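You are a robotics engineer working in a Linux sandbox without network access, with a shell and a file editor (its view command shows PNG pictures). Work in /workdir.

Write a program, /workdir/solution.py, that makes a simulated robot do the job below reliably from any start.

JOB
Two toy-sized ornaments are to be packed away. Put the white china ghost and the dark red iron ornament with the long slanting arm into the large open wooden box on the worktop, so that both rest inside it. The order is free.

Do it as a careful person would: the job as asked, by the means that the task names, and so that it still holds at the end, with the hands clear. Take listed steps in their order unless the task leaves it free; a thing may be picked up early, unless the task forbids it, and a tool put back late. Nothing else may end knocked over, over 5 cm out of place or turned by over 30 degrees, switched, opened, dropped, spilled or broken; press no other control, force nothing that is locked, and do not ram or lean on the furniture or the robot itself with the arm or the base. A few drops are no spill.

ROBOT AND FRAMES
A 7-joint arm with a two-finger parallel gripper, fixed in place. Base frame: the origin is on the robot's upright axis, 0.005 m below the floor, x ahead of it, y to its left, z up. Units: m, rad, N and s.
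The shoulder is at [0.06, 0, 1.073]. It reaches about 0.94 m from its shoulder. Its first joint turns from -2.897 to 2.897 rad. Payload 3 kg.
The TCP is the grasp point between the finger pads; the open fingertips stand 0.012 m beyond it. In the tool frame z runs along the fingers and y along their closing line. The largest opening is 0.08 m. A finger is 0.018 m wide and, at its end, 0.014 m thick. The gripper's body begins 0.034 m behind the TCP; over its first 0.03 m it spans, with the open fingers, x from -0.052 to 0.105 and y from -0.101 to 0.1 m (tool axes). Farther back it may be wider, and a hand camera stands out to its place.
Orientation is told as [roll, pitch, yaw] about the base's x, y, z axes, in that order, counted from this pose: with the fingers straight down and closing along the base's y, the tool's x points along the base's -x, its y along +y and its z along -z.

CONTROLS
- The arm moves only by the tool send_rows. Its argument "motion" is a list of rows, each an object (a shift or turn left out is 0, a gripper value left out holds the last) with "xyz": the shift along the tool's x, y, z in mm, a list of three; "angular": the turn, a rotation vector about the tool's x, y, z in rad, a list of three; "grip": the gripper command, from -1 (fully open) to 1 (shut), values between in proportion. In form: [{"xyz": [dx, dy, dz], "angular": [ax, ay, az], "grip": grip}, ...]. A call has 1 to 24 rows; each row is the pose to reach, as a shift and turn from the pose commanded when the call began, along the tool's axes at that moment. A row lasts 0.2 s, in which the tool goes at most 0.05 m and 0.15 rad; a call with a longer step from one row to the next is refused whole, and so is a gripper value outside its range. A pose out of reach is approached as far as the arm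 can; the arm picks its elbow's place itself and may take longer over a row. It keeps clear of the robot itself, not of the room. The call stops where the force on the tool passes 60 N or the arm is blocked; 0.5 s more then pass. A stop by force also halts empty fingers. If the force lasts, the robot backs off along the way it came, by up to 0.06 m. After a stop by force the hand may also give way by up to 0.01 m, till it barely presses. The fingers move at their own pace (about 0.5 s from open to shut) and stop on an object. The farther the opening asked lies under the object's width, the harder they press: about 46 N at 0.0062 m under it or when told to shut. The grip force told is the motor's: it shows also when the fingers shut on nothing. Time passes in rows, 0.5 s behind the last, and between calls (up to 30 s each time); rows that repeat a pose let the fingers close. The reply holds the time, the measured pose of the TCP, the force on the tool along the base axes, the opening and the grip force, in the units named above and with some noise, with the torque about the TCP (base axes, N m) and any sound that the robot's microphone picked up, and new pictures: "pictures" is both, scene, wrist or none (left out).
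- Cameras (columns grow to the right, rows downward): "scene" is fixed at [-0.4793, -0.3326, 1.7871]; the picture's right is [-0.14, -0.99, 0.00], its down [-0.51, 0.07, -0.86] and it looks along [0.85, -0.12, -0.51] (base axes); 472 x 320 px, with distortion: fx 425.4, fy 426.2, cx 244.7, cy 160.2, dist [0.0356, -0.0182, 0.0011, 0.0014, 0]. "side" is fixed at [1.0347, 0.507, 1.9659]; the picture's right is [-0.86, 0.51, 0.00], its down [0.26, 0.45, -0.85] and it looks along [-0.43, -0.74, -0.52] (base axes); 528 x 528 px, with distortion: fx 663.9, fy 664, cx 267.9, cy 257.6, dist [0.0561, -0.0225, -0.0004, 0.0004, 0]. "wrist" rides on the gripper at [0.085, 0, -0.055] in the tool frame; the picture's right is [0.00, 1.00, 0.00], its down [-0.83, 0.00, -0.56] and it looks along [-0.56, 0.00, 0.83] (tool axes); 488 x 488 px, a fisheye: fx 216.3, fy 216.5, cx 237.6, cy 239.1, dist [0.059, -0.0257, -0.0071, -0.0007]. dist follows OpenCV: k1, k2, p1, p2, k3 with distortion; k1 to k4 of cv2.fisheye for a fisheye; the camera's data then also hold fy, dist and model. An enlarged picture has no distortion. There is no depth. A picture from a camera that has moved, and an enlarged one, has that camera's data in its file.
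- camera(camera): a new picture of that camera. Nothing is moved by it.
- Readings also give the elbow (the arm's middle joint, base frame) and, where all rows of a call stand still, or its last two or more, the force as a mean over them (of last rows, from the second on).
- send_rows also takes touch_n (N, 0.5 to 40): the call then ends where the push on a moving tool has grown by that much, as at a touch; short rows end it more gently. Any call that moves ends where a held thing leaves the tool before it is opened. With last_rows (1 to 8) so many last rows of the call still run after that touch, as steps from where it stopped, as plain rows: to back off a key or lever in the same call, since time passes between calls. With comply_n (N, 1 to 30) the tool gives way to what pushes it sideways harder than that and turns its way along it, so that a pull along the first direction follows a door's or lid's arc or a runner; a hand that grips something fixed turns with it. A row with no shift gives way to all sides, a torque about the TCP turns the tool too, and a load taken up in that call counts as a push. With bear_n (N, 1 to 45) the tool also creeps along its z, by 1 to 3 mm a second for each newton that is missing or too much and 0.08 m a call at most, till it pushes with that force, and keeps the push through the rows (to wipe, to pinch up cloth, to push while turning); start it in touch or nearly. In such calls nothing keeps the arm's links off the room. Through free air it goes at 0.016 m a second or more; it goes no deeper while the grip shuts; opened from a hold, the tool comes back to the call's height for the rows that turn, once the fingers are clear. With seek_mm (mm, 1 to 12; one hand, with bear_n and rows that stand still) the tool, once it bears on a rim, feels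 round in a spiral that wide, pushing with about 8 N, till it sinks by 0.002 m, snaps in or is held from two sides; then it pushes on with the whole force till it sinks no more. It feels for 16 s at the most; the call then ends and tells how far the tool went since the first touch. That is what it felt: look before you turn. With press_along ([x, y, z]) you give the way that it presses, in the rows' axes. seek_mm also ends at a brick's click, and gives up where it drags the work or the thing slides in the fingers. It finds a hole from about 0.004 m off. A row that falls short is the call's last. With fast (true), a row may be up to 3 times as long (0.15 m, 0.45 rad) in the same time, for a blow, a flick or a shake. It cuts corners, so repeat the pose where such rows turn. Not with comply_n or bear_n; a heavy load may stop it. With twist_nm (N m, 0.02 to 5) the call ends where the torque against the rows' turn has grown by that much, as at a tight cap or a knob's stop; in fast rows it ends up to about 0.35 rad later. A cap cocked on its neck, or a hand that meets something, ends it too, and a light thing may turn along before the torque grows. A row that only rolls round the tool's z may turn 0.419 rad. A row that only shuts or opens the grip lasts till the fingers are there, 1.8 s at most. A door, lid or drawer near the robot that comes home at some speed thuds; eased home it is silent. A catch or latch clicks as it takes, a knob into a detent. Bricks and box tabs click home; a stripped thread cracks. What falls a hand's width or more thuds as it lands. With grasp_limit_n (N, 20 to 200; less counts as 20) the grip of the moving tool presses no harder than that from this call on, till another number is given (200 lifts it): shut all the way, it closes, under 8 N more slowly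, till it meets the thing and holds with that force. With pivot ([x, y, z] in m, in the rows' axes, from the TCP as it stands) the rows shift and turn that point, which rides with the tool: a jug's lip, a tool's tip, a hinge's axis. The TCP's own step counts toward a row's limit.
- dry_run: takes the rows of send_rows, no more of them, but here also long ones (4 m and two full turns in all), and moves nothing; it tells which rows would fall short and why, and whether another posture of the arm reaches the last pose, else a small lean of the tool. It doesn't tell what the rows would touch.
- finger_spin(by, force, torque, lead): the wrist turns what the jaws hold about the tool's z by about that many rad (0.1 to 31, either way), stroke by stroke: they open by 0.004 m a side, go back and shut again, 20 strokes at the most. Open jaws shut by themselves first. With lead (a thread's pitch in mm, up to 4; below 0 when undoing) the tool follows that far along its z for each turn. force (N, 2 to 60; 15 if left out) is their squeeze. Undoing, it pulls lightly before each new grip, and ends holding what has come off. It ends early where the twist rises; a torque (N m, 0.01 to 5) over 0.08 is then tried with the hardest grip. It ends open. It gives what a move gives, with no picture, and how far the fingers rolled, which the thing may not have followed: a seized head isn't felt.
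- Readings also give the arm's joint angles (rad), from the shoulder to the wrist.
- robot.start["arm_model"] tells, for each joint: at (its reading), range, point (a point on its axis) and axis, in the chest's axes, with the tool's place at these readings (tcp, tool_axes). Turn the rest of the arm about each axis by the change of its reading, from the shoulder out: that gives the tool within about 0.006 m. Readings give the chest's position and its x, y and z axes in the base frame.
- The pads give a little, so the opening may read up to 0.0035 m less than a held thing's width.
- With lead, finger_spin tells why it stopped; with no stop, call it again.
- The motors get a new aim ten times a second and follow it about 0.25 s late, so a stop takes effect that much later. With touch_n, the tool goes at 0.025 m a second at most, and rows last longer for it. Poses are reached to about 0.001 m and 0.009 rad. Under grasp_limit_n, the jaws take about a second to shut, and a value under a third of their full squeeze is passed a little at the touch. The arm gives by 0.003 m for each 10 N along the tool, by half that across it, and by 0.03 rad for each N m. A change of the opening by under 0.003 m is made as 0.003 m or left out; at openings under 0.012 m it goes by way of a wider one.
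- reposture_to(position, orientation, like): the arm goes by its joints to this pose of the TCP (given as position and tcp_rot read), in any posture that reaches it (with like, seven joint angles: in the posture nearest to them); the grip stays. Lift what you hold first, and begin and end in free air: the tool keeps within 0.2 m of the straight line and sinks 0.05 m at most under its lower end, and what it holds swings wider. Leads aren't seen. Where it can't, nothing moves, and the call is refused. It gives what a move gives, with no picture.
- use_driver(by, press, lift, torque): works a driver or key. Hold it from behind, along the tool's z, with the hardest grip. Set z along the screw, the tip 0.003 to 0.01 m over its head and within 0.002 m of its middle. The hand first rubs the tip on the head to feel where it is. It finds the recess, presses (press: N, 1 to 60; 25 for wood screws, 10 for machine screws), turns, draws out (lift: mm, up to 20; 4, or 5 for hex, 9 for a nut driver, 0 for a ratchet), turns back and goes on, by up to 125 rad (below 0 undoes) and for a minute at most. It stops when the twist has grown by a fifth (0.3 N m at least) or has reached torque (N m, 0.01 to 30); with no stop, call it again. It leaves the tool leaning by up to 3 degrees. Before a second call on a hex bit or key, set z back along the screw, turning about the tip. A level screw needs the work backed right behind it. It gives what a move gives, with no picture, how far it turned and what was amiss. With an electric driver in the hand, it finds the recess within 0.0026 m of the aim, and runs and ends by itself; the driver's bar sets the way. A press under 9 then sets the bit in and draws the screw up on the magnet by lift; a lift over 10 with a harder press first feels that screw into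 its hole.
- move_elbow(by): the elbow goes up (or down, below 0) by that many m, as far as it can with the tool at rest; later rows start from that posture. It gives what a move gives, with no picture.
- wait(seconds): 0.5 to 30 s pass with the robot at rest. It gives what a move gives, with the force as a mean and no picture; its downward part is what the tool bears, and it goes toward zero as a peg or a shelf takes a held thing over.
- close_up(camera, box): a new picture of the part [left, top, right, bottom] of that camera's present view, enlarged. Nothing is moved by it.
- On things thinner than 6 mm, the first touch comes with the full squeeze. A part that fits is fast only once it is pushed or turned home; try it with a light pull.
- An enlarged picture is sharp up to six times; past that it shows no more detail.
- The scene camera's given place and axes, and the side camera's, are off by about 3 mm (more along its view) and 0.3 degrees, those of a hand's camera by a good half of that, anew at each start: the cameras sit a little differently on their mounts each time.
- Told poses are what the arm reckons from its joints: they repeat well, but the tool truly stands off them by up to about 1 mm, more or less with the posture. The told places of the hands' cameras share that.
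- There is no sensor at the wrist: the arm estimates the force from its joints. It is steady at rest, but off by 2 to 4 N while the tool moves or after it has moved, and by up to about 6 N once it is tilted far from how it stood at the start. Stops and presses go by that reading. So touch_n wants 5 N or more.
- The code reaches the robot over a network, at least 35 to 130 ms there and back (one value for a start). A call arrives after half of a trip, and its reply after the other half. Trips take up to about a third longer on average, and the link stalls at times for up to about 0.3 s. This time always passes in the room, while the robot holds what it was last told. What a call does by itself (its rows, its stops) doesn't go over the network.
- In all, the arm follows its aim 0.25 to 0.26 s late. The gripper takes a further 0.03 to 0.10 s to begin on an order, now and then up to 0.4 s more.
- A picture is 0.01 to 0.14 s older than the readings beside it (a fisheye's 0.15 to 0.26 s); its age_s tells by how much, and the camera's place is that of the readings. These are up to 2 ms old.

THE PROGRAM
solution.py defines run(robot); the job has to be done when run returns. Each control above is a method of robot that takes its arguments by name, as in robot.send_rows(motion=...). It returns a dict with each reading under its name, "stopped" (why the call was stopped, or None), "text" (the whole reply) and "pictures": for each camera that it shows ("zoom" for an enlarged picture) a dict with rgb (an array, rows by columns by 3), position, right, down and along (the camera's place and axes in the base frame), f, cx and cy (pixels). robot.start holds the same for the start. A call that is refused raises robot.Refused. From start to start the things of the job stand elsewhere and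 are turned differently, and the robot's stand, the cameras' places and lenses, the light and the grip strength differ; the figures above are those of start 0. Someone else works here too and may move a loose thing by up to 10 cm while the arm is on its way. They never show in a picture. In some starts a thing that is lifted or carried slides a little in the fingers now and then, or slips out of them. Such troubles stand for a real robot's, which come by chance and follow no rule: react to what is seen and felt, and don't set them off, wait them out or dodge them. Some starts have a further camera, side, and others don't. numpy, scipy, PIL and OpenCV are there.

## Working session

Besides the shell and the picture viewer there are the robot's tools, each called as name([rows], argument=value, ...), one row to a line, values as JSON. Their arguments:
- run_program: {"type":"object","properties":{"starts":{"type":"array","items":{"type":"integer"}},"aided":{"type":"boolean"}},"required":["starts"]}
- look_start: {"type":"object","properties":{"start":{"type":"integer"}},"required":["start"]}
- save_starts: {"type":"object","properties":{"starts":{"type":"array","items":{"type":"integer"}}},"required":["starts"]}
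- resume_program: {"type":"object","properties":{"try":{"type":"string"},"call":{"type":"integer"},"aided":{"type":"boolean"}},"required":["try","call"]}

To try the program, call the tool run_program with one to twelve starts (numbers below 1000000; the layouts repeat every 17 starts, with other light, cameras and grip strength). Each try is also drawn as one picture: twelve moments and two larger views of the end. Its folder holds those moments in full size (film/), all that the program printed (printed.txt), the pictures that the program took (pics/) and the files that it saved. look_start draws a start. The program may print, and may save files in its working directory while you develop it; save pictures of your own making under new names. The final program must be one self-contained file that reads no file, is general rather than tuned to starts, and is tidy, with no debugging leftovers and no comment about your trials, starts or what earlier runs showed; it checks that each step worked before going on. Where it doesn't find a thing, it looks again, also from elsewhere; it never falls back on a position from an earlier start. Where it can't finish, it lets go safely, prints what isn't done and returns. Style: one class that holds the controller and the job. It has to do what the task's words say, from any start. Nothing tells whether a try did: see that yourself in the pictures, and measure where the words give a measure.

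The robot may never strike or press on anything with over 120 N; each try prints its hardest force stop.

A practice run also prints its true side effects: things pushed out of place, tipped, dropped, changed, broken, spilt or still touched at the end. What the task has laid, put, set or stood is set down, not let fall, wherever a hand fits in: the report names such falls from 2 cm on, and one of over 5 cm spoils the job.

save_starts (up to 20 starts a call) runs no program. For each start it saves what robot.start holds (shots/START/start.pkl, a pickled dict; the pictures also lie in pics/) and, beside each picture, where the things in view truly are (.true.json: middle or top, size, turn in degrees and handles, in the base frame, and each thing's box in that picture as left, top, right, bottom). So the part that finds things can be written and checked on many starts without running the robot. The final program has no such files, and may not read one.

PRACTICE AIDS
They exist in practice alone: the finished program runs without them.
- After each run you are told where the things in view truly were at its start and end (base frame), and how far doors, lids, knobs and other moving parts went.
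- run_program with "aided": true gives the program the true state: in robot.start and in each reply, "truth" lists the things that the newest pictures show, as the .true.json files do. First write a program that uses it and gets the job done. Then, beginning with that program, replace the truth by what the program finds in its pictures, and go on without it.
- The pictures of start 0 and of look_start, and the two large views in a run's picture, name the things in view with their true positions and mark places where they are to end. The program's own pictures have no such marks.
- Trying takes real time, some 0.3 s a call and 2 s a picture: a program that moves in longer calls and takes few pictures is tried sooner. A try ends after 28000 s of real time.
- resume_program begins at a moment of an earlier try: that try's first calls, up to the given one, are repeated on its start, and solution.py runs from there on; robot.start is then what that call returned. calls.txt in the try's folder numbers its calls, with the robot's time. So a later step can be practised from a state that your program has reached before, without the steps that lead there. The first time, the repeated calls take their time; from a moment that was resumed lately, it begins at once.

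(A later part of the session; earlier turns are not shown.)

```bash
cd /workdir && cat solution.py | tail -c +29001 | head -c 27000
```

```text
 this pose and ends sharply there (0 to 1)."""
        window, clear, layer = self.evidence(view, name, pose)
        mask = self.silhouette(view, name, pose, window)
        reach = 2 + int(0.008 * view["f"] / self.distance(view, name, pose))
        inside = clear & (mask > 0)
        rim = clear & (cv2.dilate(mask, np.ones((2 * reach + 1,) * 2, np.uint8)) > mask)
        if min(inside.sum(), rim.sum()) < 80 or not self.shows(view, name, pose):
            return 0.0
        dy, dx = np.gradient(cv2.GaussianBlur(mask.astype(np.float32), (0, 0), 0.8))
        steep, edge = np.hypot(dx, dy) + 1e-9, (view["edges"][0][window] + view["edges"][1][window]) / 2
        along = (edge[..., 0] * (dx * dx - dy * dy) + edge[..., 1] * 2 * dx * dy) / steep
        return min(np.mean(layer[inside] > 0) - np.mean(layer[rim] > 0), 2 * np.mean(view[name][window][inside] > 0),
                   1.8 * along[clear].sum() / steep[clear].sum())

    def fit_thing(self, views, name, pose, step, lift=False, tilt=False):
        """Refine a thing's place and heading, and if so told also its height and its tilt."""
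        layers = []
        for view in views:
            window, _, layer = self.evidence(view, name, pose)
            layers.append((view, window, self.distance(view, name, pose) ** 2 * layer))
        middle = self.middle(name, pose)
        ray = self.unit((middle - views[-1]["position"] + 1e-6) * (1, 1, lift))
        across = self.unit(np.cross(ray, (0, 0, 1)))
        shifts = np.array([2 * ray, across, np.cross(ray, across)])
        spin, corners = not (self.shapes[name]["round"] and pose[2, 2] > 0.99), self.corners(name, pose)
        lowest = min(self.support_height(corners).min() - 0.006, corners[:, 2].min() - 1e-6)

        def moved(values):
            return self.pose(middle + values[..., :3] @ shifts, self.turn(values[..., 3:])) @ self.pose(-middle) @ pose

        def score(trials):
            return np.array([-np.inf if self.corners(name, trial)[:, 2].min() < lowest else
                             sum(np.vdot(layer, self.silhouette(view, name, trial, window))
                                 for view, window, layer in layers) for trial in moved(trials)])

        steps = step * np.array([1, 1, lift, 20 * tilt, 20 * tilt, 12 * spin])
        return moved(self.climb(score, np.zeros(6), steps, 3)[0])

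    def follow(self, view, name, pose):
        """Refine a thing's pose in a new view; gives it with its match."""
        near = self.distance(view, name, pose) < self.NEAR
        for step in (0.005, 0.002):
            pose = self.fit_thing([view], name, pose, step, near)
        return pose, self.match(view, name, pose)

    def settle(self, name, pose):
        """This pose raised or lowered onto the surface under it."""
        drop = self.support_height(self.middle(name, pose)[None])[0] - self.corners(name, pose)[:, 2].min()
        return self.pose((0, 0, drop)) @ pose

    def credible(self, view, name, pose):
        """Whether a thing found at this pose would rest on something, over the worktop and well within the picture."""
        inward = self.carry(np.linalg.inv(self.kitchen), [self.middle(name, pose)])[0, 0]
        gap = self.gaps_to_solids(self.corners(name, pose), self.screens(name)).min()
        return (inward > self.WORKTOP[0] and abs(gap) < 0.015
                and self.in_sight(view, self.corners(name, pose), []).mean() > 0.8)

    def search(self, view, name):
        """Likely resting poses of the thing on the worktop, on the microwave or in the box, with their matches."""
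        shape = self.shapes[name]
        places = self.carry(self.kitchen, self.grid(np.arange(-0.15, 0.46, 0.012), np.arange(-0.56, 1.2, 0.012), 0))
        places[:, 2] = self.support_height(places)
        places = places[np.linalg.norm(places - view["position"], axis=1) < self.FAR]
        places = places[self.in_sight(view, places + (0, 0, 0.055), self.screens(name))]
        if not len(places):
            return []
        middles = places + (0, 0, 0.04)
        rays = self.unit(middles - view["position"])
        across = self.unit(np.cross(rays, (0.01, 0, 1)))
        angles = np.linspace(0, 2 * np.pi, 12, endpoint=False)[:, None, None]
        halo = middles + shape["radius"] * (np.cos(angles) * across + np.sin(angles) * np.cross(rays, across))
        colour = np.maximum(view[name], 0).astype(np.float32)
        around = self.sample(colour, self.project(view, halo)).mean(0)
        promise = self.sample(cv2.GaussianBlur(colour, (0, 0), 4), self.project(view, middles)) - around
        keep = np.argsort(-promise)[:min(300, np.sum(promise > 0.15))]
        index, yaw = self.grid(keep, np.radians(np.arange(0, 360, 12))).T
        index, fits = index.astype(int), []
        for rest in shape["rests"] if len(keep) else ():
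            poses = self.level_pose(np.c_[places[index], yaw]) @ rest
            scores = self.sample(colour, self.project(view, self.carry(poses, shape["spheres"][:, :3]))).mean(-1)
            scores -= around[index]
            for _ in range(4):
                best = np.argmax(scores)
                if scores[best] < 0.25:
                    break
                pose = self.fit_thing([view], name, poses[best], 0.008)
                if self.credible(view, name, pose):
                    fits.append((pose, self.match(view, name, pose)))
                close = np.linalg.norm(places[index] - places[index[best]], axis=1) < 0.05
                scores[close & ((shape["round"] and rest[2, 2] > 0.99) | (np.cos(yaw - yaw[best]) > 0.5))] = -np.inf
        return sorted(fits, key=lambda fit: -fit[1])

    def tumble(self, view, name, pose):
        """Poses of any attitude, with their matches, for the patch of colour that this pose fits only roughly."""
        distance, middle = self.distance(view, name, pose), self.shapes[name]["middle"]
        column, row = np.clip(self.project(view, self.middle(name, pose)), 0, np.subtract(view["usable"].shape, 1))
        reach = 1.3 * self.shapes[name]["radius"] * view["f"] / distance
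        window = tuple(slice(int(max(centre - reach, 0)), int(centre + reach)) for centre in (row, column))
        labels = cv2.connectedComponents((view[name][window] > 0).astype(np.uint8))[1]
        overlaps = np.bincount(labels[self.silhouette(view, name, pose, window) > 0], minlength=2)
        patch, rays, trials = labels == 1 + np.argmax(overlaps[1:]), view["rays"][window], []
        aim = self.unit(rays[patch].sum(0))
        for turn in Rotation.random(200 if self.shapes[name]["round"] else 1500, random_state=0).as_matrix():
            trial = self.pose(view["position"] + distance * aim - turn @ middle, turn)
            mask = self.silhouette(view, name, trial, window) > 0
            scale = np.sqrt((mask.sum() + 1) / (patch.sum() + 1))
            if 0.7 < scale < 1.3:
                trial[:3, 3] += distance * (scale * (2 * aim - self.unit(rays[mask].sum(0))) - aim)
                trials.append((np.sum(patch != self.silhouette(view, name, trial, window)), trial))
        for _, trial in sorted(trials, key=lambda trial: trial[0])[:8]:
            for step in (0.008, 0.005, 0.002):
                trial = self.fit_thing([view], name, trial, step, True, True)
            if self.credible(view, name, trial):
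                yield trial, self.match(view, name, trial)

    def locate(self, view, name):
        """The thing's best pose in this view with its match: near its last one, or elsewhere, or leaning."""
        last, fits = self.things[name], [(None, 0.0)]
        if last is not None and self.shows(view, name, last):
            pose, quality = self.follow(view, name, last)
            if self.distance(view, name, last) < self.CLOSE:  # too near for a search, and in the hand's shadow
                return pose, quality + 0.2
            fits.append((pose, quality))
        if fits[-1][1] < self.SURE_MATCH:
            fits += [self.follow(view, name, pose) for pose, _ in self.search(view, name)[:3]]
        pose, quality = max(fits, key=lambda fit: fit[1])
        if 0.2 < quality < self.SURE_MATCH and self.distance(view, name, pose) < self.CLEAR:
            fits += [(trial, match - 0.1) for trial, match in self.tumble(view, name, pose) if match > self.SURE_MATCH]
        return max(fits, key=lambda fit: fit[1])

    # ------------------------------------------------------------------ the arm's model

    def build_arm(self, model, chest):
        """Joint axes and link offsets with every joint at zero."""
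        axes, points = self.unit(np.array(model["axis"])), np.array(model["point"] + [model["tcp"]]) + chest
        tool = np.array(model["tool_axes"]).T
        for joint, angle in enumerate(model["at"]):
            back = self.turn(-angle * axes[joint])
            points[joint + 1:] = points[joint] + (points[joint + 1:] - points[joint]) @ back.T
            axes[joint + 1:], tool = axes[joint + 1:] @ back.T, back @ tool
        self.axes, self.offsets, self.tool_turn = axes, np.diff(points, axis=0, prepend=0), tool
        self.limits = np.array(model["range"]).T + [[0.1], [-0.1]]
        self.limits[0, 1], self.limits[:, 3] = -1.15, (0.6, 2.8)  # the elbow stays bent, and out of the stand

    def frames(self, joints):
        """Poses of the seven links and of the tool."""
        turns = self.turn(joints[..., None] * self.axes)
        links = self.pose(self.offsets, np.concatenate(
            [turns, np.broadcast_to(self.tool_turn, turns.shape[:-3] + (1, 3, 3))], -3))
        for link in range(1, 8):
            links[..., link, :, :] = links[..., link - 1, :, :] @ links[..., link, :, :]
        return links

    def solve(self, goals, joints, rounds):
        """Joint angles for tool poses by least joint motion, as the arm itself moves; and which are reached."""
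        joints = np.array(joints, float)
        for left in range(rounds, -1, -1):
            frames = self.frames(joints)
            tool = frames[:, 7]
            twist = Rotation.from_matrix(goals[:, :3, :3] @ tool[:, :3, :3].swapaxes(1, 2)).as_rotvec()
            error = np.c_[goals[:, :3, 3] - tool[:, :3, 3], 0.3 * twist]
            if not left:
                return joints, np.linalg.norm(error, axis=1) < 0.002
            axes = np.einsum("nlij,lj->nli", frames[:, :7, :3, :3], self.axes)
            effect = np.concatenate([np.cross(axes, tool[:, None, :3, 3] - frames[:, :7, :3, 3]), 0.3 * axes], -1)
            damped = effect.swapaxes(1, 2) @ effect + 2e-4 * np.eye(6)
            step = (effect @ np.linalg.solve(damped, error[..., None]))[..., 0]
            step /= np.maximum(1, np.abs(step).max(1, keepdims=True) / 0.4)
            joints = np.clip(joints + step, *self.limits)

    def joints(self):
        return np.array(self.state["joint angles"])

    def hand(self, opening=MAX_OPENING):
        """Spheres (x, y, z, radius) round the fingers, the gripper, its camera and the wrist, in the tool frame."""
        gap = opening / 2
        return np.r_[self.grid(0, (-gap - 0.008, gap + 0.008), (0.003, -0.009), 0.0095),
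                     self.grid(0, (-gap - 0.015, gap + 0.015), -0.024, 0.013),
                     self.grid((-0.012, 0.012), np.linspace(-0.092, 0.092, 6), -0.044, 0.01),
                     self.grid(0, np.linspace(-0.082, 0.082, 7), -0.055, 0.022),
                     self.grid(0, np.linspace(-0.072, 0.072, 5), -0.084, 0.034),
                     self.grid(0, 0, (-0.125, -0.165, -0.205, -0.245), 0.05),
                     [(0, 0.08, -0.115, 0.022), (0, -0.06, -0.118, 0.034), (0.085, 0, -0.058, 0.024),
                      (0.055, 0, -0.082, 0.016), (-0.03, 0, -0.063, 0.028)]]

    def gap_to_thing(self, centres, radii, name, pose):
        """The least distance of each set of spheres from the named thing at this pose."""
        spheres = self.shapes[name]["spheres"]
        others = self.carry(pose, spheres[:, :3])
        squares = (centres ** 2).sum(-1)[..., None] - 2 * centres @ others.T + (others ** 2).sum(-1)
        gaps = np.minimum((np.sqrt(np.maximum(squares, 0)) - spheres[:, 3]).min(-1),
                          self.gaps_to_solids(centres, [(pose, self.shapes[name]["blocks"])]))
        return (gaps - radii).min(-1)

    def clearance(self, centres, radii, ignore=None):
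        """The least distance of each set of spheres from the room, the stand, the box and the ornaments."""
        solids = self.solids() + [(self.kitchen, self.KEEP_OUT), (np.eye(4), self.STAND)]
        if self.things["ghost"] is None:
            solids.append((self.kitchen, self.HAUNTS[:1]))
        least = (self.gaps_to_solids(centres, solids) - radii).min(-1)
        for name, pose in self.things.items():
            if pose is not None and name not in (ignore, self.held):
                least = np.minimum(least, self.gap_to_thing(centres, radii, name, pose))
        return least

    def hand_clearance(self, tools, spheres, ignore=None):
        return self.clearance(self.carry(tools, spheres[:, :3]), spheres[:, 3], ignore)

    def working_clearance(self, tools, opening, name):
        """The clearance of a hand that feels its way to a thing: the fingers may come nearer than the rest."""
        hand = self.hand(opening)
        return np.minimum(3 * self.hand_clearance(tools, hand[:6], name) + self.TOO_TIGHT,
                          self.hand_clearance(tools, hand[6:], name) - 0.002)

    def link_clearance(self, frames):
        centres = np.concatenate([self.carry(frames[..., link, :, :], np.array(spheres)[:, :3])
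                                  for link, spheres in self.LINKS.items()], -2)
        return self.clearance(centres, np.concatenate(list(self.LINKS.values()))[:, 3]) - 0.005

    def exposure(self, tools):
        """How deep the hand reaches into the space where the sought thing may be, as long as that is not seen."""
        hand = self.hand()
        gaps = self.gaps_to_solids(self.carry(tools, hand[:, :3]), [(self.kitchen, self.HAUNTS)]) - hand[:, 3]
        return np.clip(0.02 - gaps.min(-1), 0, 0.06) * (not self.held and not self.seen_nearby(self.sought))

    @classmethod
    def risk(cls, clearance):
        """The cost of coming this near to something."""
        return 8 * np.maximum(0, 1 - clearance / cls.ROOMY) ** 2 + np.where(
            clearance < cls.TOO_TIGHT, cls.UNFIT * (1 + 100 * (cls.TOO_TIGHT - clearance)), 0)

    # ------------------------------------------------------------------ planning

    def strain(self, lines, joints):
        """The cost for the arm of following lines of tool poses from these joint angles, and where it ends."""
        course, reached = [joints], True
        for step in range(lines.shape[1]):
            joints, there = self.solve(lines[:, step], joints, 4)
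            course.append(joints)
            reached = reached & there
        course = np.stack(course, 1)
        slack = np.minimum(course - self.limits[0], self.limits[1] - course).min(1)
        cost = 3 * (np.maximum(0, 1 - slack / 0.35) ** 2).sum(1) + self.UNFIT * ~reached
        cost += 2 * np.maximum(0, np.abs(course[:, -1] - course[:, 0]).max(1) - 0.6)
        return cost + self.risk(self.link_clearance(self.frames(course)).min(1)), joints

    def postures(self, lines, near):
        """For each line of tool poses: the cost of the best posture to follow it in, and its first joint angles."""
        wrists = lines[:, 0, :3, 3] - 0.2 * lines[:, 0, :3, 2] - self.offsets[0]
        seeds = [np.tile(near, (len(lines), 1))]
        for swing, roll in itertools.product((-0.7, 0.0, 0.7), (0.6, -2.2)):
            seeds.append(np.tile([swing, -0.1, -swing, 1.8, 0.0, 1.3, roll], (len(lines), 1)))
            seeds[-1][:, 0] += np.arctan2(wrists[:, 1], wrists[:, 0])
        repeated = np.tile(lines, (len(seeds), 1, 1, 1))
        joints, reached = self.solve(repeated[:, 0], np.concatenate(seeds), 18)
        costs = np.full(len(joints), 10.0 * self.UNFIT)
        if reached.any():
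            costs[reached] = self.strain(repeated[reached], joints[reached])[0]
        costs += 0.5 * np.linalg.norm((joints - near) * (1, 1, 1, 1, 0.7, 0.7, 0.5), axis=1)
        best = costs.reshape(len(seeds), -1).argmin(0) * len(lines) + np.arange(len(lines))
        return costs[best], joints[best]

    def grasp_line(self, grasps):
        """Tool poses of the approach to a grasp and of the lift after it."""
        approach = [grasps @ self.pose((0, 0, -back)) for back in np.linspace(self.STANDOFF, 0, 4)]
        return np.stack(approach + [self.pose((0, 0, self.LIFT)) @ grasps], -3)

    def grasp_risk(self, name, grasps, width, opening):
        """The cost of how near the hand comes to its surroundings in these grasps."""
        lines = self.grasp_line(grasps)
        lifted = self.pose((0, 0, self.LIFT)) @ self.things[name]
        load = self.hand_clearance(lifted, self.shapes[name]["spheres"], name)
        going = self.working_clearance(lines[:, :4], opening, name).min(1, initial=1.0)
        leaving = self.working_clearance(lines[:, 4], width, name)
        return self.risk(np.minimum(going, leaving)) + self.UNFIT * (load < -0.02)

    def ways(self, leans, bearing_step):
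        """Directions of approach, with how far each leans from straight down."""
        lean, bearing = np.radians(self.grid(leans, np.arange(0, 360, bearing_step))).T
        return np.c_[np.sin(lean) * np.cos(bearing), np.sin(lean) * np.sin(bearing), -np.cos(lean)], lean

    def variety(self, name, tools):
        """Costs for these tool poses that keep an attempt that failed from being made over and over."""
        costs = self.random.uniform(0, 0.5 * self.setbacks[name], len(tools))
        for tool in self.blocked:
            costs += self.UNFIT * (self.shift(tools, tool) < 0.035)
        return costs

    def grasps(self, name):
        """Groups of grasps that suit the thing as it lies, room or no room: (tool poses, costs, width, opening)."""
        pose, shape = self.things[name], self.shapes[name]
        ways, lean = self.ways(np.arange(3, 80, 9), 15)
        for handle, (spare, depth, grip_cost), side in itertools.product(shape["handles"], self.GRIPS, (1, -1)):
            middle, axis, width, handle_cost, limit = handle
            middle, closing = self.carry(pose, [middle])[0], side * self.unit(np.cross(ways, pose[:3, :3] @ axis))
            tools = self.pose(middle + depth * ways, np.stack([np.cross(closing, ways), closing, ways], -1))
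            opening = min(width + spare, self.MAX_OPENING)
            hand, fingers = self.hand(opening), self.hand(width + 0.012)[:6]
            fits = self.gap_to_thing(self.carry(self.grasp_line(tools)[:, :4], hand[:, :3]), hand[:, 3], name, pose)
            shuts = self.gap_to_thing(self.carry(tools, fingers[:, :3]), fingers[:, 3], name, pose)
            sound = (fits.min(1) > 0.002) & (shuts > 0) & (np.abs(closing @ pose[:3, :3] @ limit) <= 1)
            lever = np.linalg.norm((middle - self.middle(name, pose))[:2])
            costs = handle_cost + grip_cost + 40 * lever + 1.5 * lean ** 2 + 2 * closing[:, 2] ** 2
            yield tools[sound], costs[sound], width, opening

    def grasp_choices(self, name):
        """Grasps that the hand has room for and the arm reaches, as (cost, tool pose, jaws, joints), best first."""
        groups = [(tools, costs + self.grasp_risk(name, tools, *jaws), np.tile(jaws, (len(tools), 1)))
                  for tools, costs, *jaws in self.grasps(name)]
        grasps, costs, jaws = map(np.concatenate, zip(*groups))
        costs += self.variety(name, grasps)
        keep = np.argsort(costs)[:min(360, np.sum(costs < self.UNFIT))]
        if not len(keep):
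            return []
        strain, joints = self.postures(self.grasp_line(grasps[keep]), self.joints())
        choices = zip(costs[keep] + strain, grasps[keep], jaws[keep], joints)
        return sorted((choice for choice in choices if choice[0] < self.UNFIT), key=lambda choice: choice[0])

    def set_down_line(self, tools):
        """Tool poses from above the box down to a set-down, and of the retreat after it."""
        down = [self.pose((0, 0, height)) @ tools for height in np.linspace(self.HOVER, 0, 4)]
        return np.stack(down + [tools @ self.pose((0, 0, -back * self.STANDOFF)) for back in (0.5, 1.0)], -3)

    def set_down_risk(self, name, hold, opening, tools):
        """The cost of how near the hand and the held thing come to their surroundings in these set-downs."""
        lines, spheres = self.set_down_line(tools), self.shapes[name]["spheres"]
        x, y, _ = np.moveaxis(np.abs(self.carry(np.linalg.inv(self.box) @ tools @ hold, spheres[:, :3])), -1, 0)
        room = (np.minimum(self.BOX[1] - x, self.BOX[3] - y) - self.BOX_WALL - spheres[:, 3]).min(-1)
        for other, pose in self.things.items():
            if other != name and pose is not None:
                centres = self.carry(lines[:, 1:4] @ hold, spheres[:, :3])
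                room = np.minimum(room, self.gap_to_thing(centres, spheres[:, 3], other, pose).min(1))
        costs = self.risk(room)
        fit = costs < self.UNFIT
        costs[fit] += self.risk(self.hand_clearance(lines[fit], self.hand(opening), name).min(1, initial=1.0))
        return costs

    def plan_set_down(self, name, hold, opening, pose, near):
        """The best set-down in the box of a thing held like this, as (cost, tool pose, joint angles).

        A thing that was leaning at its pose is set down on the nearest side that it can rest on.
        """
        up, ups = pose[2, :3], self.shapes[name]["rests"][:, 2, :3].copy()
        if self.shapes[name]["round"]:
            ups[:, :2] = np.linalg.norm(ups[:, :2], axis=1, keepdims=True) * self.unit(up[:2] + 1e-9)
        for side in ups[np.argsort(-ups @ up)[:3]]:
            attitude = pose[:3, :3] @ self.turn(self.unit(np.cross(side, up)) * np.arccos(min(side @ up, 1)))
            plan = self.place_in_box(name, hold, opening, attitude, near)
            if plan[0] < self.UNFIT or side @ up > 0.97:
                break
        return plan

    def place_in_box(self, name, hold, opening, attitude, near):
        """Like plan_set_down, for one attitude of the thing; the first thing leaves the middle free."""
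        places = self.grid(np.linspace(-0.15, 0.15, 11), np.linspace(-0.09, 0.09, 7), self.BOX_WALL,
                           np.radians(np.arange(0, 360, 15)))
        rest = self.pose((0, 0, 0), self.box[:3, :3].T @ attitude)
        rest[:3, 3] = (*-self.middle(name, rest)[:2], -self.corners(name, rest)[:, 2].min())
        tools = self.box @ self.level_pose(places) @ rest @ np.linalg.inv(hold)
        costs = self.set_down_risk(name, hold, opening, tools) + self.variety(name, tools)
        if not any(self.inside(other) for other in self.things if other != name):
            costs += 25 * np.maximum(0, 0.11 - np.abs(places[:, 0]))
        reach = np.linalg.norm(tools[:, :3, 3] - 0.2 * tools[:, :3, 2] - self.offsets[0], axis=1)
        order = np.argsort(costs + 20 * np.maximum(0, np.abs(reach - 0.52) - 0.1))
        keep = np.concatenate([order[places[order, 3] == yaw][:4] for yaw in np.unique(places[:, 3])])
        keep = keep[costs[keep] < self.UNFIT]
        if not len(keep):
            return self.UNFIT, None, None
        strain, joints = self.postures(self.set_down_line(tools[keep]), near)
        best = np.argmin(costs[keep] + strain)
        return costs[keep][best] + strain[best], tools[keep][best], joints[best]

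    def plan_grasp(self, name):
        """The best grasp from which the thing can also be set down in the box, or None."""
        pose, tried, least, best = self.things[name], [], self.UNFIT, None
        for cost, grasp, (width, opening), joints in self.grasp_choices(name):
            if len(tried) >= 10 or (len(tried) >= 4 and least < tried[0][0] + 4):
                break
            key = np.r_[grasp[2, :3], 10 * (grasp[:3, 3] - pose[:3, 3])]
            if all(np.linalg.norm(key - other) > 0.12 for _, other in tried):
                tried.append((cost, key))
                cost += self.plan_set_down(name, np.linalg.inv(grasp) @ pose, opening, pose, joints)[0]
                if cost < least:
                    least, best = cost, (grasp, width, opening, joints)
        return best

    def good_shifts(self, name):
        """The level shifts that leave room for most grasps and keep the thing from every edge, with their costs."""
        pose, spheres = self.things[name], self.shapes[name]["spheres"]
        length, bearing = self.grid((0.035, 0.07), np.radians(np.arange(0, 360, 20))).T
        headings = np.c_[np.cos(bearing), np.sin(bearing), 0 * bearing]
        shifts, middle = length[:, None] * headings, self.middle(name, pose)
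        centres = self.carry(self.pose(shifts[:, None] * np.linspace(0, 1, 5)[:, None]) @ pose, spheres[:, :3])
        gaps = self.clearance(centres[..., None, :], spheres[:, 3:], name)
        beyond = middle + shifts + 0.04 * headings
        inward = self.carry(np.linalg.inv(self.kitchen), beyond)[:, 0]
        shifts = shifts[(gaps > np.minimum(gaps[:, :1], 0) - 0.003).all((1, 2))
                        & (self.support_height(beyond) > self.support_height(middle[None]) - 0.02)
                        & ((inward > self.WORKTOP[0] + 0.08) | (headings @ self.kitchen[:3, 0] > 0.3))]
        room = np.full(len(shifts), 0.01)
        for tools, _, _, opening in self.grasps(name):
            gaps = self.working_clearance(self.pose(shifts)[:, None] @ tools[::5], opening, name)
            room += np.exp(np.minimum(0, gaps - self.TOO_TIGHT) / 0.004).sum(1)
        keep = np.argsort(-room)[:16]
        return zip(shifts[keep], 5 * np.log(room.max(initial=0) / room[keep]))

    def nudge_choices(self, name, shift):
        """Tool poses with the shut fingertips behind the thing, as low as may be, to give it this shift; and costs."""
        pose, spheres, hand = self.things[name], self.shapes[name]["spheres"], self.hand(0.0)
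        sphere, slope = self.grid(np.arange(len(spheres)), np.radians((0, 30, 50))).T
        centres, radii = self.carry(pose, spheres[sphere.astype(int), :3]), spheres[sphere.astype(int), 3]
        tips = centres - np.outer((radii + 0.02) * np.cos(slope), self.unit(shift))
        tips[:, 2] += (radii + 0.008) * np.sin(slope)
        offset = tips - self.middle(name, pose)
        costs = 3 * slope + 40 * np.abs(np.cross(offset, self.unit(shift))[:, 2]) + 30 * offset[:, 2]
        keep = self.clearance(tips[:, None], 0.01, name) > 0

        ways, lean = self.ways((3, 22, 44), 45)
        closing = self.unit(np.cross(ways, (1, 0.1, 0)))
        rolls = self.turn(self.grid(0, 0, np.radians(np.arange(0, 360, 45))))
        turns = np.stack([np.cross(closing, ways), closing, ways], -1) @ rolls[:, None]
        tools = self.pose(tips[keep, None, None] - 0.003 * ways, turns)
        costs = costs[keep, None, None] + 2 * lean + 0.5 * self.risk(self.working_clearance(tools, 0.0, nam
```

```bash
cd /workdir && cat solution.py | tail -c +56001
```

```text
e))
        costs += self.UNFIT * (self.gap_to_thing(self.carry(tools, hand[:, :3]), hand[:, 3], name, pose) < 0)
        return tools.reshape(-1, 4, 4), costs.ravel()

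    def plan_nudge(self, name):
        """Tool poses that push a hemmed-in thing into the open, and the joint angles for the first."""
        pose, hand, least, best = self.things[name], self.hand(0.0), self.UNFIT / 2, None
        for shift, shift_cost in self.good_shifts(name):
            tools, costs = self.nudge_choices(name, shift)
            costs += self.variety(name, tools)
            keep = np.argsort(costs)[:min(60, np.sum(costs + shift_cost < least))]
            if not len(keep):
                continue
            lines = self.grasp_line(tools[keep])[:, :4]
            early = self.gap_to_thing(self.carry(lines, hand[:, :3]), hand[:, 3], name, pose).min(1) < 0
            lines = np.concatenate([lines, self.pose(shift) @ lines[:, [3, 1]]], 1)
            tight = self.working_clearance(lines, 0.0, name).min(1) < self.TOO_TIGHT
            strain, joints = self.postures(lines, self.joints())
            costs = shift_cost + costs[keep] + strain + self.UNFIT * (early | tight)
            if costs.min() < least:
                least, best = costs.min(), (lines[np.argmin(costs)], joints[np.argmin(costs)])
        if not best:
            raise RuntimeError(f"the hand can get at the {name} neither to take it nor to push it")
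        return best

    def plan_route(self, goal):
        """Joint angles to pass on a clear way to the goal; a held thing stays level, low and off the edge."""
        start, up, spheres = self.joints(), self.tool()[2, :3], self.hand(self.state["width"])
        if self.held:
            load = self.shapes[self.held]["spheres"]
            centres = self.carry(self.hold, load[:, :3])
            sag = 0.005 + np.linalg.norm(np.cross(up, self.middle(self.held, self.hold)))
            spheres = np.r_[spheres, np.c_[centres, load[:, 3]], np.c_[centres - sag * up, load[:, 3]]]
        shares = np.linspace(0, 1, 11)[1:, None]

        def cost(vias):
            stops = np.concatenate([np.tile(start, (len(vias), 1, 1)), vias, np.tile(goal, (len(vias), 1, 1))], 1)
            legs = np.diff(stops, axis=1)
            frames = self.frames((stops[:, :-1, None] + legs[:, :, None] * shares).reshape(len(vias), -1, 7))
            tools = frames[:, :, 7]
            gaps = np.minimum(self.hand_clearance(tools, spheres), self.link_clearance(frames))
            gone = np.linalg.norm(tools[..., :3, 3] - self.tool()[:3, 3], axis=-1)
            gaps += np.maximum(0, self.TOO_TIGHT + 0.002 - present) * (gone < 0.06)
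            total = 3 * np.minimum(self.risk(gaps - 0.01), 12).mean(1) + self.risk(gaps.min(1))
            total += 0.5 * np.linalg.norm(legs, axis=2).sum(1)
            toll = 3 + 1500 * self.exposure(tools)
            if self.held:
                middles = self.middle(self.held, tools @ self.hold)
                inward = self.carry(np.linalg.inv(self.kitchen), middles)[..., 0]
                toll += 25 * (middles[..., 2] - self.support_height(middles.reshape(-1, 3)).reshape(gaps.shape))
                toll += 120 * np.maximum(0, self.WORKTOP[0] + 0.18 - inward)
                total += 15 * (1 - tools[..., 2, :3] @ up).max(1)
            return total + (toll[:, 1:] * np.linalg.norm(np.diff(tools[..., :3, 3], axis=1), axis=2)).sum(1)

        here = self.frames(start)
        present = min(self.hand_clearance(here[7], spheres), self.link_clearance(here))
        vias = np.linspace(start, goal, 4)[1:3]
        best = cost(vias[None])[0]
        for spread in (0.05, 0.1, 0.04, 0.02, 0.2, 0.1, 0.05, 0.3, 0.1, 0.05, 0.03, 0.02):
            if spread == 0.2 and best < 15 and not self.held:
                break
            seeds = vias + self.random.normal(0, 2 * spread, (50, 1, 7))
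            poses = np.tile(self.frames(vias)[:, 7], (50, 1, 1, 1))
            poses[..., :3, 3] += self.random.normal(0, 0.7 * spread, (50, 1, 3))
            poses[..., :3, 3] += self.random.normal(0, 0.7 * spread, (50, 2, 3))
            if self.held:
                poses[..., :3, :3] = self.turn(np.cross(poses[..., :3, :3] @ up, (0, 0, 1))) @ poses[..., :3, :3]
            else:
                poses[..., :3, :3] = self.turn(self.random.normal(0, 1.5 * spread, (50, 2, 3))) @ poses[..., :3, :3]
            trials = self.solve(poses.reshape(-1, 4, 4), seeds.reshape(-1, 7), 6)[0].reshape(-1, 2, 7)
            costs = cost(trials)
            if costs.min() < best:
                vias, best = trials[np.argmin(costs)], costs.min()
        if best >= self.UNFIT:
            raise RuntimeError("no clear way for the arm")
        return [*vias, goal]

    def plan_look(self, target, distance):
        """Joint angles from which the hand's camera sees this point, from a side it was not yet seen from."""
        pitch, yaw, scale = self.grid((-0.5, -0.25, 0, 0.25, 0.5), np.radians(np.arange(0, 360, 20)),
                                      (0.75, 1.0, 1.25)).T
        turns = self.turn(np.outer(yaw, (0, 0, 1))) @ self.turn(np.outer(pitch, (0, 1, 0))) @ self.FINGERS_DOWN
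        rays = turns @ self.SIGHT_LINE
        eyes = target - distance * scale[:, None] * rays
        tools = self.pose(eyes - turns @ self.CAMERA, turns)
        patch = target + self.grid((-0.04, 0.04), (-0.04, 0.04), 0)
        costs = self.risk(self.hand_clearance(tools, self.hand()) - 0.02) + 3 * np.abs(scale - 1) + pitch ** 2
        costs += 10 * self.hidden(eyes[:, None], patch, self.solids()).mean(1) + 400 * self.exposure(tools)
        for earlier, eye in self.looked[-8:]:
            if np.linalg.norm(earlier - target) < 0.1:
                costs += 4 * np.exp(-np.sum((eyes - eye) ** 2, axis=1) / (0.5 * distance) ** 2)
        keep = np.argsort(costs)[:90]
        strain, joints = self.postures(tools[keep, None], self.joints())
        best = np.argmin(costs[keep] + strain)
        if costs[keep][best] + strain[best] >= self.UNFIT:
            raise RuntimeError("no clear place to look from")
        self.looked.append((target, eyes[keep][best]))
        return joints[best]

    # ------------------------------------------------------------------ moving

    def command(self, control, **arguments):
        """Call a control of the robot, keep its readings and notice when a held thing is gone."""
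        try:
            self.state = control(**arguments)
        except self.robot.Refused as refusal:
            raise RuntimeError(f"the robot refused a move: {refusal}") from refusal
        name = self.held
        if name:
            self.things[name] = self.tool() @ self.hold
            if not (self.gripping() or self.cradling()):
                self.held, self.things[name] = None, self.settle(name, self.things[name])
                self.dropped.add(name)
                self.fallen.add(name)
                raise RuntimeError(f"the {name} slipped out of the fingers")
        return self.state["stopped"]

    @staticmethod
    def attempt(action, *arguments):
        """Try something that the job can go on without; whether it worked."""
        try:
            action(*arguments)
        except RuntimeError as trouble:
            print(f"Setback: {trouble}.")
            return False
        return True

    def gripping(self):
        return self.state["width"] > self.EMPTY and self.state["grasp_force"] > 5

    def cradling(self):
        """Whether the iron's arm has slid behind the shut fingertips and hangs there, hiding them from the camera."""
        view = self.prepare(self.robot.camera(camera="wrist")["pictures"]["wrist"])
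        tips = self.carry(self.tool(), self.grid(0.009, np.linspace(-0.01, 0.01, 6), np.linspace(-0.006, 0.008, 5)))
        return self.held == "iron" and np.mean(self.sample(view["red"], self.project(view, tips)) > 0) > 0.6

    def travel(self, goal):
        """Go to these joint angles, in legs short enough to keep to the planned way."""
        if np.abs(goal - self.joints()).max() < 0.02:
            return
        for stop in self.plan_route(goal):
            legs = int(np.abs(stop - self.joints()).max() / 0.7) + 1
            for joints in np.linspace(self.joints(), stop, legs + 1)[1:]:
                tool = self.frames(joints)[7]
                angles = Rotation.from_matrix(tool[:3, :3] @ self.FINGERS_DOWN).as_euler("xyz")
                stopped = self.command(self.robot.reposture_to, position=tool[:3, 3].tolist(),
                                       orientation=angles.tolist(), like=joints.tolist())
                if stopped:
                    raise RuntimeError(f"the arm was stopped on its way: {stopped}")

    def slide(self, goal, speed, **options):
        """Move the tool straight to a pose at about this speed; tells why it stopped early, if it did."""
        change = np.linalg.inv(self.tool()) @ goal
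        shift, twist = change[:3, 3], Rotation.from_matrix(change[:3, :3]).as_rotvec()
        duration = max(np.linalg.norm(shift) / speed, np.linalg.norm(twist) / 0.4)
        shares = np.linspace(0, 1, int(np.clip(np.ceil(duration / self.ROW_TIME), 1, 24)) + 1)[1:]
        if "touch_n" not in options:
            shares = (shares + shares ** 2 * (3 - 2 * shares)) / 2
        rows = [{"xyz": (1000 * share * shift).tolist(), "angular": (share * twist).tolist()} for share in shares]
        return self.command(self.robot.send_rows, motion=rows, **options)

    def grip(self, *openings):
        rows = [{"grip": float(np.clip(1 - 2 * opening / self.MAX_OPENING, -1, 1))} for opening in openings]
        self.command(self.robot.send_rows, motion=rows)

    # ------------------------------------------------------------------ looking

    def go_and_face(self, target, distance):
        """Point the hand's camera at this target, with the fingers wide open."""
        self.travel(self.plan_look(target, distance))
        if self.state["width"] < self.MAX_OPENING - 0.005:
            self.grip(self.MAX_OPENING)

    def fixed_views(self):
        return [self.prepare(self.robot.camera(camera=name)["pictures"][name])
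                for name in self.robot.start["pictures"] if name != "wrist"]

    def hand_view(self):
        self.command(self.robot.wait, seconds=0.5)
        return self.prepare(self.robot.camera(camera="wrist")["pictures"]["wrist"])

    def find_kitchen(self):
        """Find the kitchen, if need be with the hand raised and turned; gives the views that showed it."""
        views = [self.prepare(picture) for picture in self.robot.start["pictures"].values()]
        for twist in (0.5, -1.0, None):
            self.kitchen, support = self.fit_kitchen(views, self.guess_kitchen(views))
            if support >= self.GOOD_EDGES:
                return views
            if twist:
                self.slide(self.pose((0, 0, 0.03)) @ self.tool() @ self.level_pose((0, 0, 0, twist)), 0.02, touch_n=10)
                views = [self.hand_view()] + self.fixed_views()
        raise RuntimeError("the worktop was not found")

    def find_room(self):
        """Find the kitchen and the box, and refine both from nearer by."""
        views = self.find_kitchen()
        self.tray, self.box = self.kitchen @ self.pose(self.TRAY_SEAT), self.search_box(views)[0]
        for along in (0.2, 0.5, 0.3, 0.7):
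            self.attempt(self.go_and_face, self.carry(self.kitchen, [(0.1, along, 0.08)])[0], 0.45)
            view = self.hand_view()
            self.kitchen = self.fit_kitchen(views + [view] * 2, [self.kitchen])[0]
            self.tray, self.box[2, 3] = self.kitchen @ self.pose(self.TRAY_SEAT), self.kitchen[2, 3]
            if self.update_box(view):
                return self.update_things(view)
        raise RuntimeError("the box was not found")

    def rim_in_sight(self, view, pose, block):
        """The share of an open box's rim that the view shows."""
        rim = self.edges(block, 0.05)[:, :3]
        return self.in_sight(view, self.carry(pose, rim[rim[:, 2] == block[5]]), self.solids()[:1]).mean()

    def update_box(self, view):
        """Follow the box in a hand view, or search for it with all cameras; whether it was well seen."""
        share = self.rim_in_sight(view, self.box, self.BOX)
        if share < self.ENOUGH_IN_SIGHT / 2:
            return False
        pose, support = self.fit_container([view], self.BOX, self.BOX_WALL, [self.box])
        if support < self.GOOD_EDGES or self.shift(pose, self.box) > 0.012:
            pose, support = self.search_box([view] + self.fixed_views())
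        elif share < self.ENOUGH_IN_SIGHT:
            return False
        if support >= self.GOOD_EDGES:
            self.box = pose if pose[:3, 0] @ self.box[:3, 0] > 0 else pose @ self.level_pose((0, 0, 0, np.pi))
        return support >= self.GOOD_EDGES and share >= self.ENOUGH_IN_SIGHT

    def update_tray(self, view):
        """Find the light tray anew in a hand view from nearby, as a falling ornament can shift it."""
        near = np.linalg.norm(self.tray[:3, 3] - view["position"]) < self.CLEAR
        if near and self.rim_in_sight(view, self.tray, self.TRAY) > 0.9 and view["position"][2] > self.tray[2, 3] + 0.1:
            slips = np.arange(-0.06, 0.061, 0.005)
            places = self.grid(slips, slips, 0, 6 * slips) + (*self.TRAY_SEAT, 0)
            guesses = self.guess_container([view], self.TRAY, places)
            pose, support = self.fit_container([view], self.TRAY, self.TRAY_WALL, [self.tray] + guesses)
            if support >= self.GOOD_EDGES:
                self.tray = pose

    def update_things(self, view):
        """Locate each thing that should be in view or is sought; one that has not moved is fitted to two views."""
        for name, last in self.things.items():
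            missing = name == self.sought and not self.seen_nearby(name)
            expected = last is not None and self.shows(view, name, last) and self.distance(view, name, last) < 0.5
            if name == self.held or not (missing or expected):
                continue
            earlier = self.sightings.pop(name, None)
            pose, quality = self.locate(view, name)
            if quality < self.FAIR_MATCH:
                continue
            if earlier and self.shift(pose, last) < 0.04 and self.distance(view, name, pose) < self.NEAR:
                leaning = np.abs(self.shapes[name]["rests"][:, 2, 2] - pose[2, 2]).min() > 1e-6
                both = self.fit_thing([earlier, view], name, pose, 0.003, True, leaning)
                if self.match(view, name, both) > self.match(view, name, pose) - 0.05:
                    pose = both
            self.things[name], self.sightings[name] = pose, view

    def look(self):
        view = self.hand_view()
        self.update_box(view)
        self.update_tray(view)
        self.update_things(view)

    def seen_nearby(self, name):
        return name in self.sightings and self.distance(self.sightings[name], name, self.things[name]) < self.CLEAR

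    def seen_well(self, name):
        return self.seen_nearby(name) and self.match(self.sightings[name], name, self.things[name]) > self.SURE_MATCH

    def inspect(self, name, place):
        """Look at a place, and again from other sides while the thing shows only weakly; whether it was found."""
        for _ in range(3):
            if self.seen_well(name) or not self.attempt(self.go_and_face, place, 0.3):
                break
            self.look()
            if name not in self.sightings:
                break
            place = self.middle(name, self.things[name])
        return self.seen_nearby(name)

    def rise(self):
        """Raise the hand, as far as it has room, over wherever the sought thing may be."""
        tools = self.pose(self.grid(0, 0, np.arange(0, 0.25, 0.02))) @ self.tool()
        gaps = self.hand_clearance(tools, self.hand(self.state["width"]), self.sought)
        step = np.argmax((self.exposure(tools) == 0) | np.r_[gaps[1:] < min(gaps[0], 0.012) - 0.002, True])
        if step and self.strain(tools[None, 1:step + 1], self.joints()[None])[0] < self.UNFIT:
            self.slide(tools[step], 0.05, touch_n=15)

    def find(self, name):
        """Look till the thing is seen from nearby: where it was last, and then at one place after another."""
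        places = list(self.carry(self.kitchen, [(0.11, -0.12, 0.36), (0.05, 0.2, 0.05), (0.3, 0.15, 0.05),
                                                (-0.09, -0.25, 0.05), (0.3, 0.6, 0.05), (0.0, 0.75, 0.05)]))
        places.insert(2, self.box[:3, 3] + (0, 0, 0.1))
        if name == "iron":
            places.append(places.pop(0))
        places.insert(0, places[0])
        if self.things[name] is not None:
            places = [self.middle(name, self.things[name])] * 2 + places
        self.rise()
        if not any(self.inspect(name, place) for place in places):
            raise RuntimeError(f"the {name} was not found")

    # ------------------------------------------------------------------ the job

    def inside(self, name):
        """Whether the thing was seen resting on the box's floor, all of it within the walls."""
        if name not in self.sightings:
            return False
        x, y, z = self.carry(np.linalg.inv(self.box), self.corners(name, self.things[name])).T
        return np.abs(x).max() < self.BOX[1] and np.abs(y).max() < self.BOX[3] and z.min() < self.BOX_WALL + 0.015

    def packed(self, name):
        """Whether the thing rests in the box and was set down there, not let fall."""
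        return self.inside(name) and name not in self.fallen

    def seen_grasp(self, name, hold, planned, tolerance):
        """Look, and give the tool pose that takes the thing this way where it is now."""
        self.look()
        if name not in self.sightings:
            raise RuntimeError(f"the {name} is no longer where it was")
        grasp = self.things[name] @ np.linalg.inv(hold)
        if self.shift(grasp, planned) > tolerance:
            raise RuntimeError(f"the {name} is not where the hand expected it")
        return grasp

    def pick(self, name, grasp, width, opening, joints):
        """Close in on the thing in two steps, looking before each, then grip it and lift it."""
        hold = np.linalg.inv(grasp) @ self.things[name]
        self.opening = opening
        if opening < self.MAX_OPENING:
            self.grip(opening)
        self.travel(joints)
        for back, tolerance in ((self.STANDOFF / 2, 0.03), (0.0, 0.015)):
            grasp = self.seen_grasp(name, hold, grasp, tolerance)
            strain = self.strain(self.grasp_line(grasp[None]), self.joints()[None])[0]
            if self.grasp_risk(name, grasp[None], width, opening) + strain >= 1.3 * self.UNFIT:
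                raise RuntimeError(f"the {name} needs another grasp")
            if self.slide(grasp @ self.pose((0, 0, -back)), 0.025, touch_n=8):
                self.blocked.append(grasp)
                if self.shift(self.tool(), grasp) > 0.007:
                    raise RuntimeError(f"the hand touched something on its way to the {name}")
        self.seen_grasp(name, hold, grasp, 0.035)
        self.things[name] = grasp @ hold
        del self.sightings[name]
        self.grip(width + 0.012, width + 0.006, width)
        self.grip(0.0, 0.0)
        if abs(self.state["width"] - width) > 0.012 or not self.gripping():
            raise RuntimeError(f"the fingers did not close on the {name} as they should")
        self.held, self.hold, self.origin = name, np.linalg.inv(self.tool()) @ self.things[name], self.things[name]
        lifted = self.pose((0, 0, self.LIFT)) @ self.tool()
        self.slide(lifted, 0.05)
        self.origin_joints = self.joints()
        if self.tool()[2, 3] < lifted[2, 3] - 0.015:
            self.put_back()
            raise RuntimeError(f"the {name} could not be lifted")

    def nudge(self, name):
        """Push a thing that cannot be gripped where it is out into the open."""
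        line, joints = self.plan_nudge(name)
        place = np.linalg.inv(line[3]) @ self.things[name]
        self.opening = 0.0
        self.grip(0.0)
        self.travel(joints)
        self.seen_grasp(name, place, line[3], 0.02)
        del self.sightings[name]
        self.slide(line[3], 0.025, touch_n=6)
        shift = line[4, :3, 3] - line[3, :3, 3]
        self.blocked.append(line[3])
        if self.shift(self.tool(), line[3]) < 0.012:
            self.slide(self.pose(shift) @ self.tool(), 0.02, touch_n=15)
        self.slide(self.tool() @ self.pose((0, 0, -self.STANDOFF)), 0.05)

    def put(self, name):
        """Carry the held thing over a free place in the box, check that place and set it down there."""
        cost, planned, joints = self.plan_set_down(name, self.hold, self.opening, self.origin, self.joints())
        if cost >= self.UNFIT:
            raise RuntimeError(f"no clear place for the {name} in the box")
        place = np.linalg.inv(self.box) @ planned
        self.travel(joints)
        self.look()
        aim = self.box @ place
        line = self.set_down_line(aim[None])
        cost = self.set_down_risk(name, self.hold, self.opening, aim[None]) + self.strain(line, self.joints()[None])[0]
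        if self.shift(aim, planned) > 0.04 or cost[0] >= self.UNFIT:
            raise RuntimeError(f"the place for the {name} has changed")
        if self.shift(line[0, 0], self.tool()) > 0.01:
            self.slide(line[0, 0], 0.06)
        self.set_down(aim)
        self.look()

    def set_down(self, aim):
        """Lower the held thing to about this tool pose, till it is felt to rest, and let go of it."""
        name, above = self.held, self.tool()
        if not self.slide(self.pose((0, 0, 0.025)) @ aim, 0.025, touch_n=10):
            for _ in range(3):
                height = self.tool()[2, 3]
                self.slide(self.pose((0, 0, -0.02)) @ aim, 0.01, touch_n=5)
                if self.tool()[2, 3] < aim[2, 3] + 0.012 or self.tool()[2, 3] > height - 0.003:
                    break
        if self.tool()[2, 3] > aim[2, 3] + 0.035:
            self.slide(above, 0.05)
            raise RuntimeError(f"the {name} met something on its way down")
        self.held, width = None, self.state["width"]
        self.fallen.discard(name)
        self.grip(width + 0.004, width + 0.012)
        self.grip(self.opening)
        self.slide(self.tool() @ self.pose((0, 0, -self.STANDOFF)), 0.06)

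    def put_back(self):
        """Set the held thing down where it was taken from or, failing that, right under the hand."""
        if self.attempt(self.travel, self.origin_joints):
            self.attempt(self.set_down, self.origin @ np.linalg.inv(self.hold))
        if self.held:
            self.set_down(self.settle(self.held, self.things[self.held]) @ np.linalg.inv(self.hold))

    def free_hand(self):
        """After a setback: open the empty hand, and draw it back where it is near something and has room."""
        if self.state["width"] < self.opening - 0.005:
            self.grip(self.opening)
        tool = self.tool()
        ways = np.array([tool @ self.pose((0, 0, -0.08)), self.pose((0, 0, 0.06)) @ tool, tool])
        hand = self.hand(self.opening)
        gaps = self.hand_clearance(ways, hand, self.sought)
        if self.things[self.sought] is not None:
            centres = self.carry(ways, hand[:, :3])
            gaps = np.minimum(gaps, self.gap_to_thing(centres, hand[:, 3], self.sought, self.things[self.sought]))
        costs = self.strain(ways[:, None], np.tile(self.joints(), (3, 1)))[0] + self.risk(gaps) + (0, 3, 3)
        if gaps[2] < self.ROOMY and np.argmin(costs) < 2:
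            self.slide(ways[np.argmin(costs)], 0.025, touch_n=15)

    def take(self, name):
        """Pick the thing up or, where there is no room for that, push it to where there is."""
        plan = self.plan_grasp(name)
        if plan:
            self.pick(name, *plan)
        else:
            self.nudge(name)

    def recover(self, name):
        """Count a setback, and get the hand empty and free for another attempt or for the end."""
        self.setbacks[name] += 1
        self.sightings.pop(name, None)
        if self.held:
            self.attempt(self.put_back)
        if not self.held:
            self.attempt(self.free_hand)

    def pack(self, name):
        """Bring one thing into the box, finding it anew after each attempt."""
        self.sought = name
        for attempts_left in range(self.ATTEMPTS, -1, -1):
            if not self.held:
                if not self.attempt(self.find, name) or self.packed(name) or not attempts_left:
                    return
                self.attempt(self.take, name)
            if not any(self.held and self.attempt(self.put, name) for _ in range(3)):
                self.recover(name)

    def confirm(self):
        """Draw the hand well clear of the box and look into it."""
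        self.go_and_face(self.box[:3, 3] + (0, 0, 0.1), 0.32)
        self.look()

    def report(self, done):
        """Print which things fell on the way, and what is done or not."""
        for name in self.things:
            if name in self.dropped:
                print(f"The {name} fell on the way and should be checked for damage.")
            if not self.inside(name):
                print(f"Not done: the {name} was not seen in the box.")
            elif name in self.fallen:
                print(f"Not done: the {name} lies in the box as it fell; it could not be set down.")
        print("Both ornaments rest in the box." if done else "The job could not be confirmed as done.")

    def run(self):
        done = False
        for _ in range(self.ROUNDS if self.attempt(self.find_room) else 0):
            for name in self.things:
                self.pack(self.held or name)
            done = not self.held and self.attempt(self.confirm) and all(map(self.packed, self.things))
            if done:
                break
        self.report(done)


def run(robot):
    Packer(robot).run()
```

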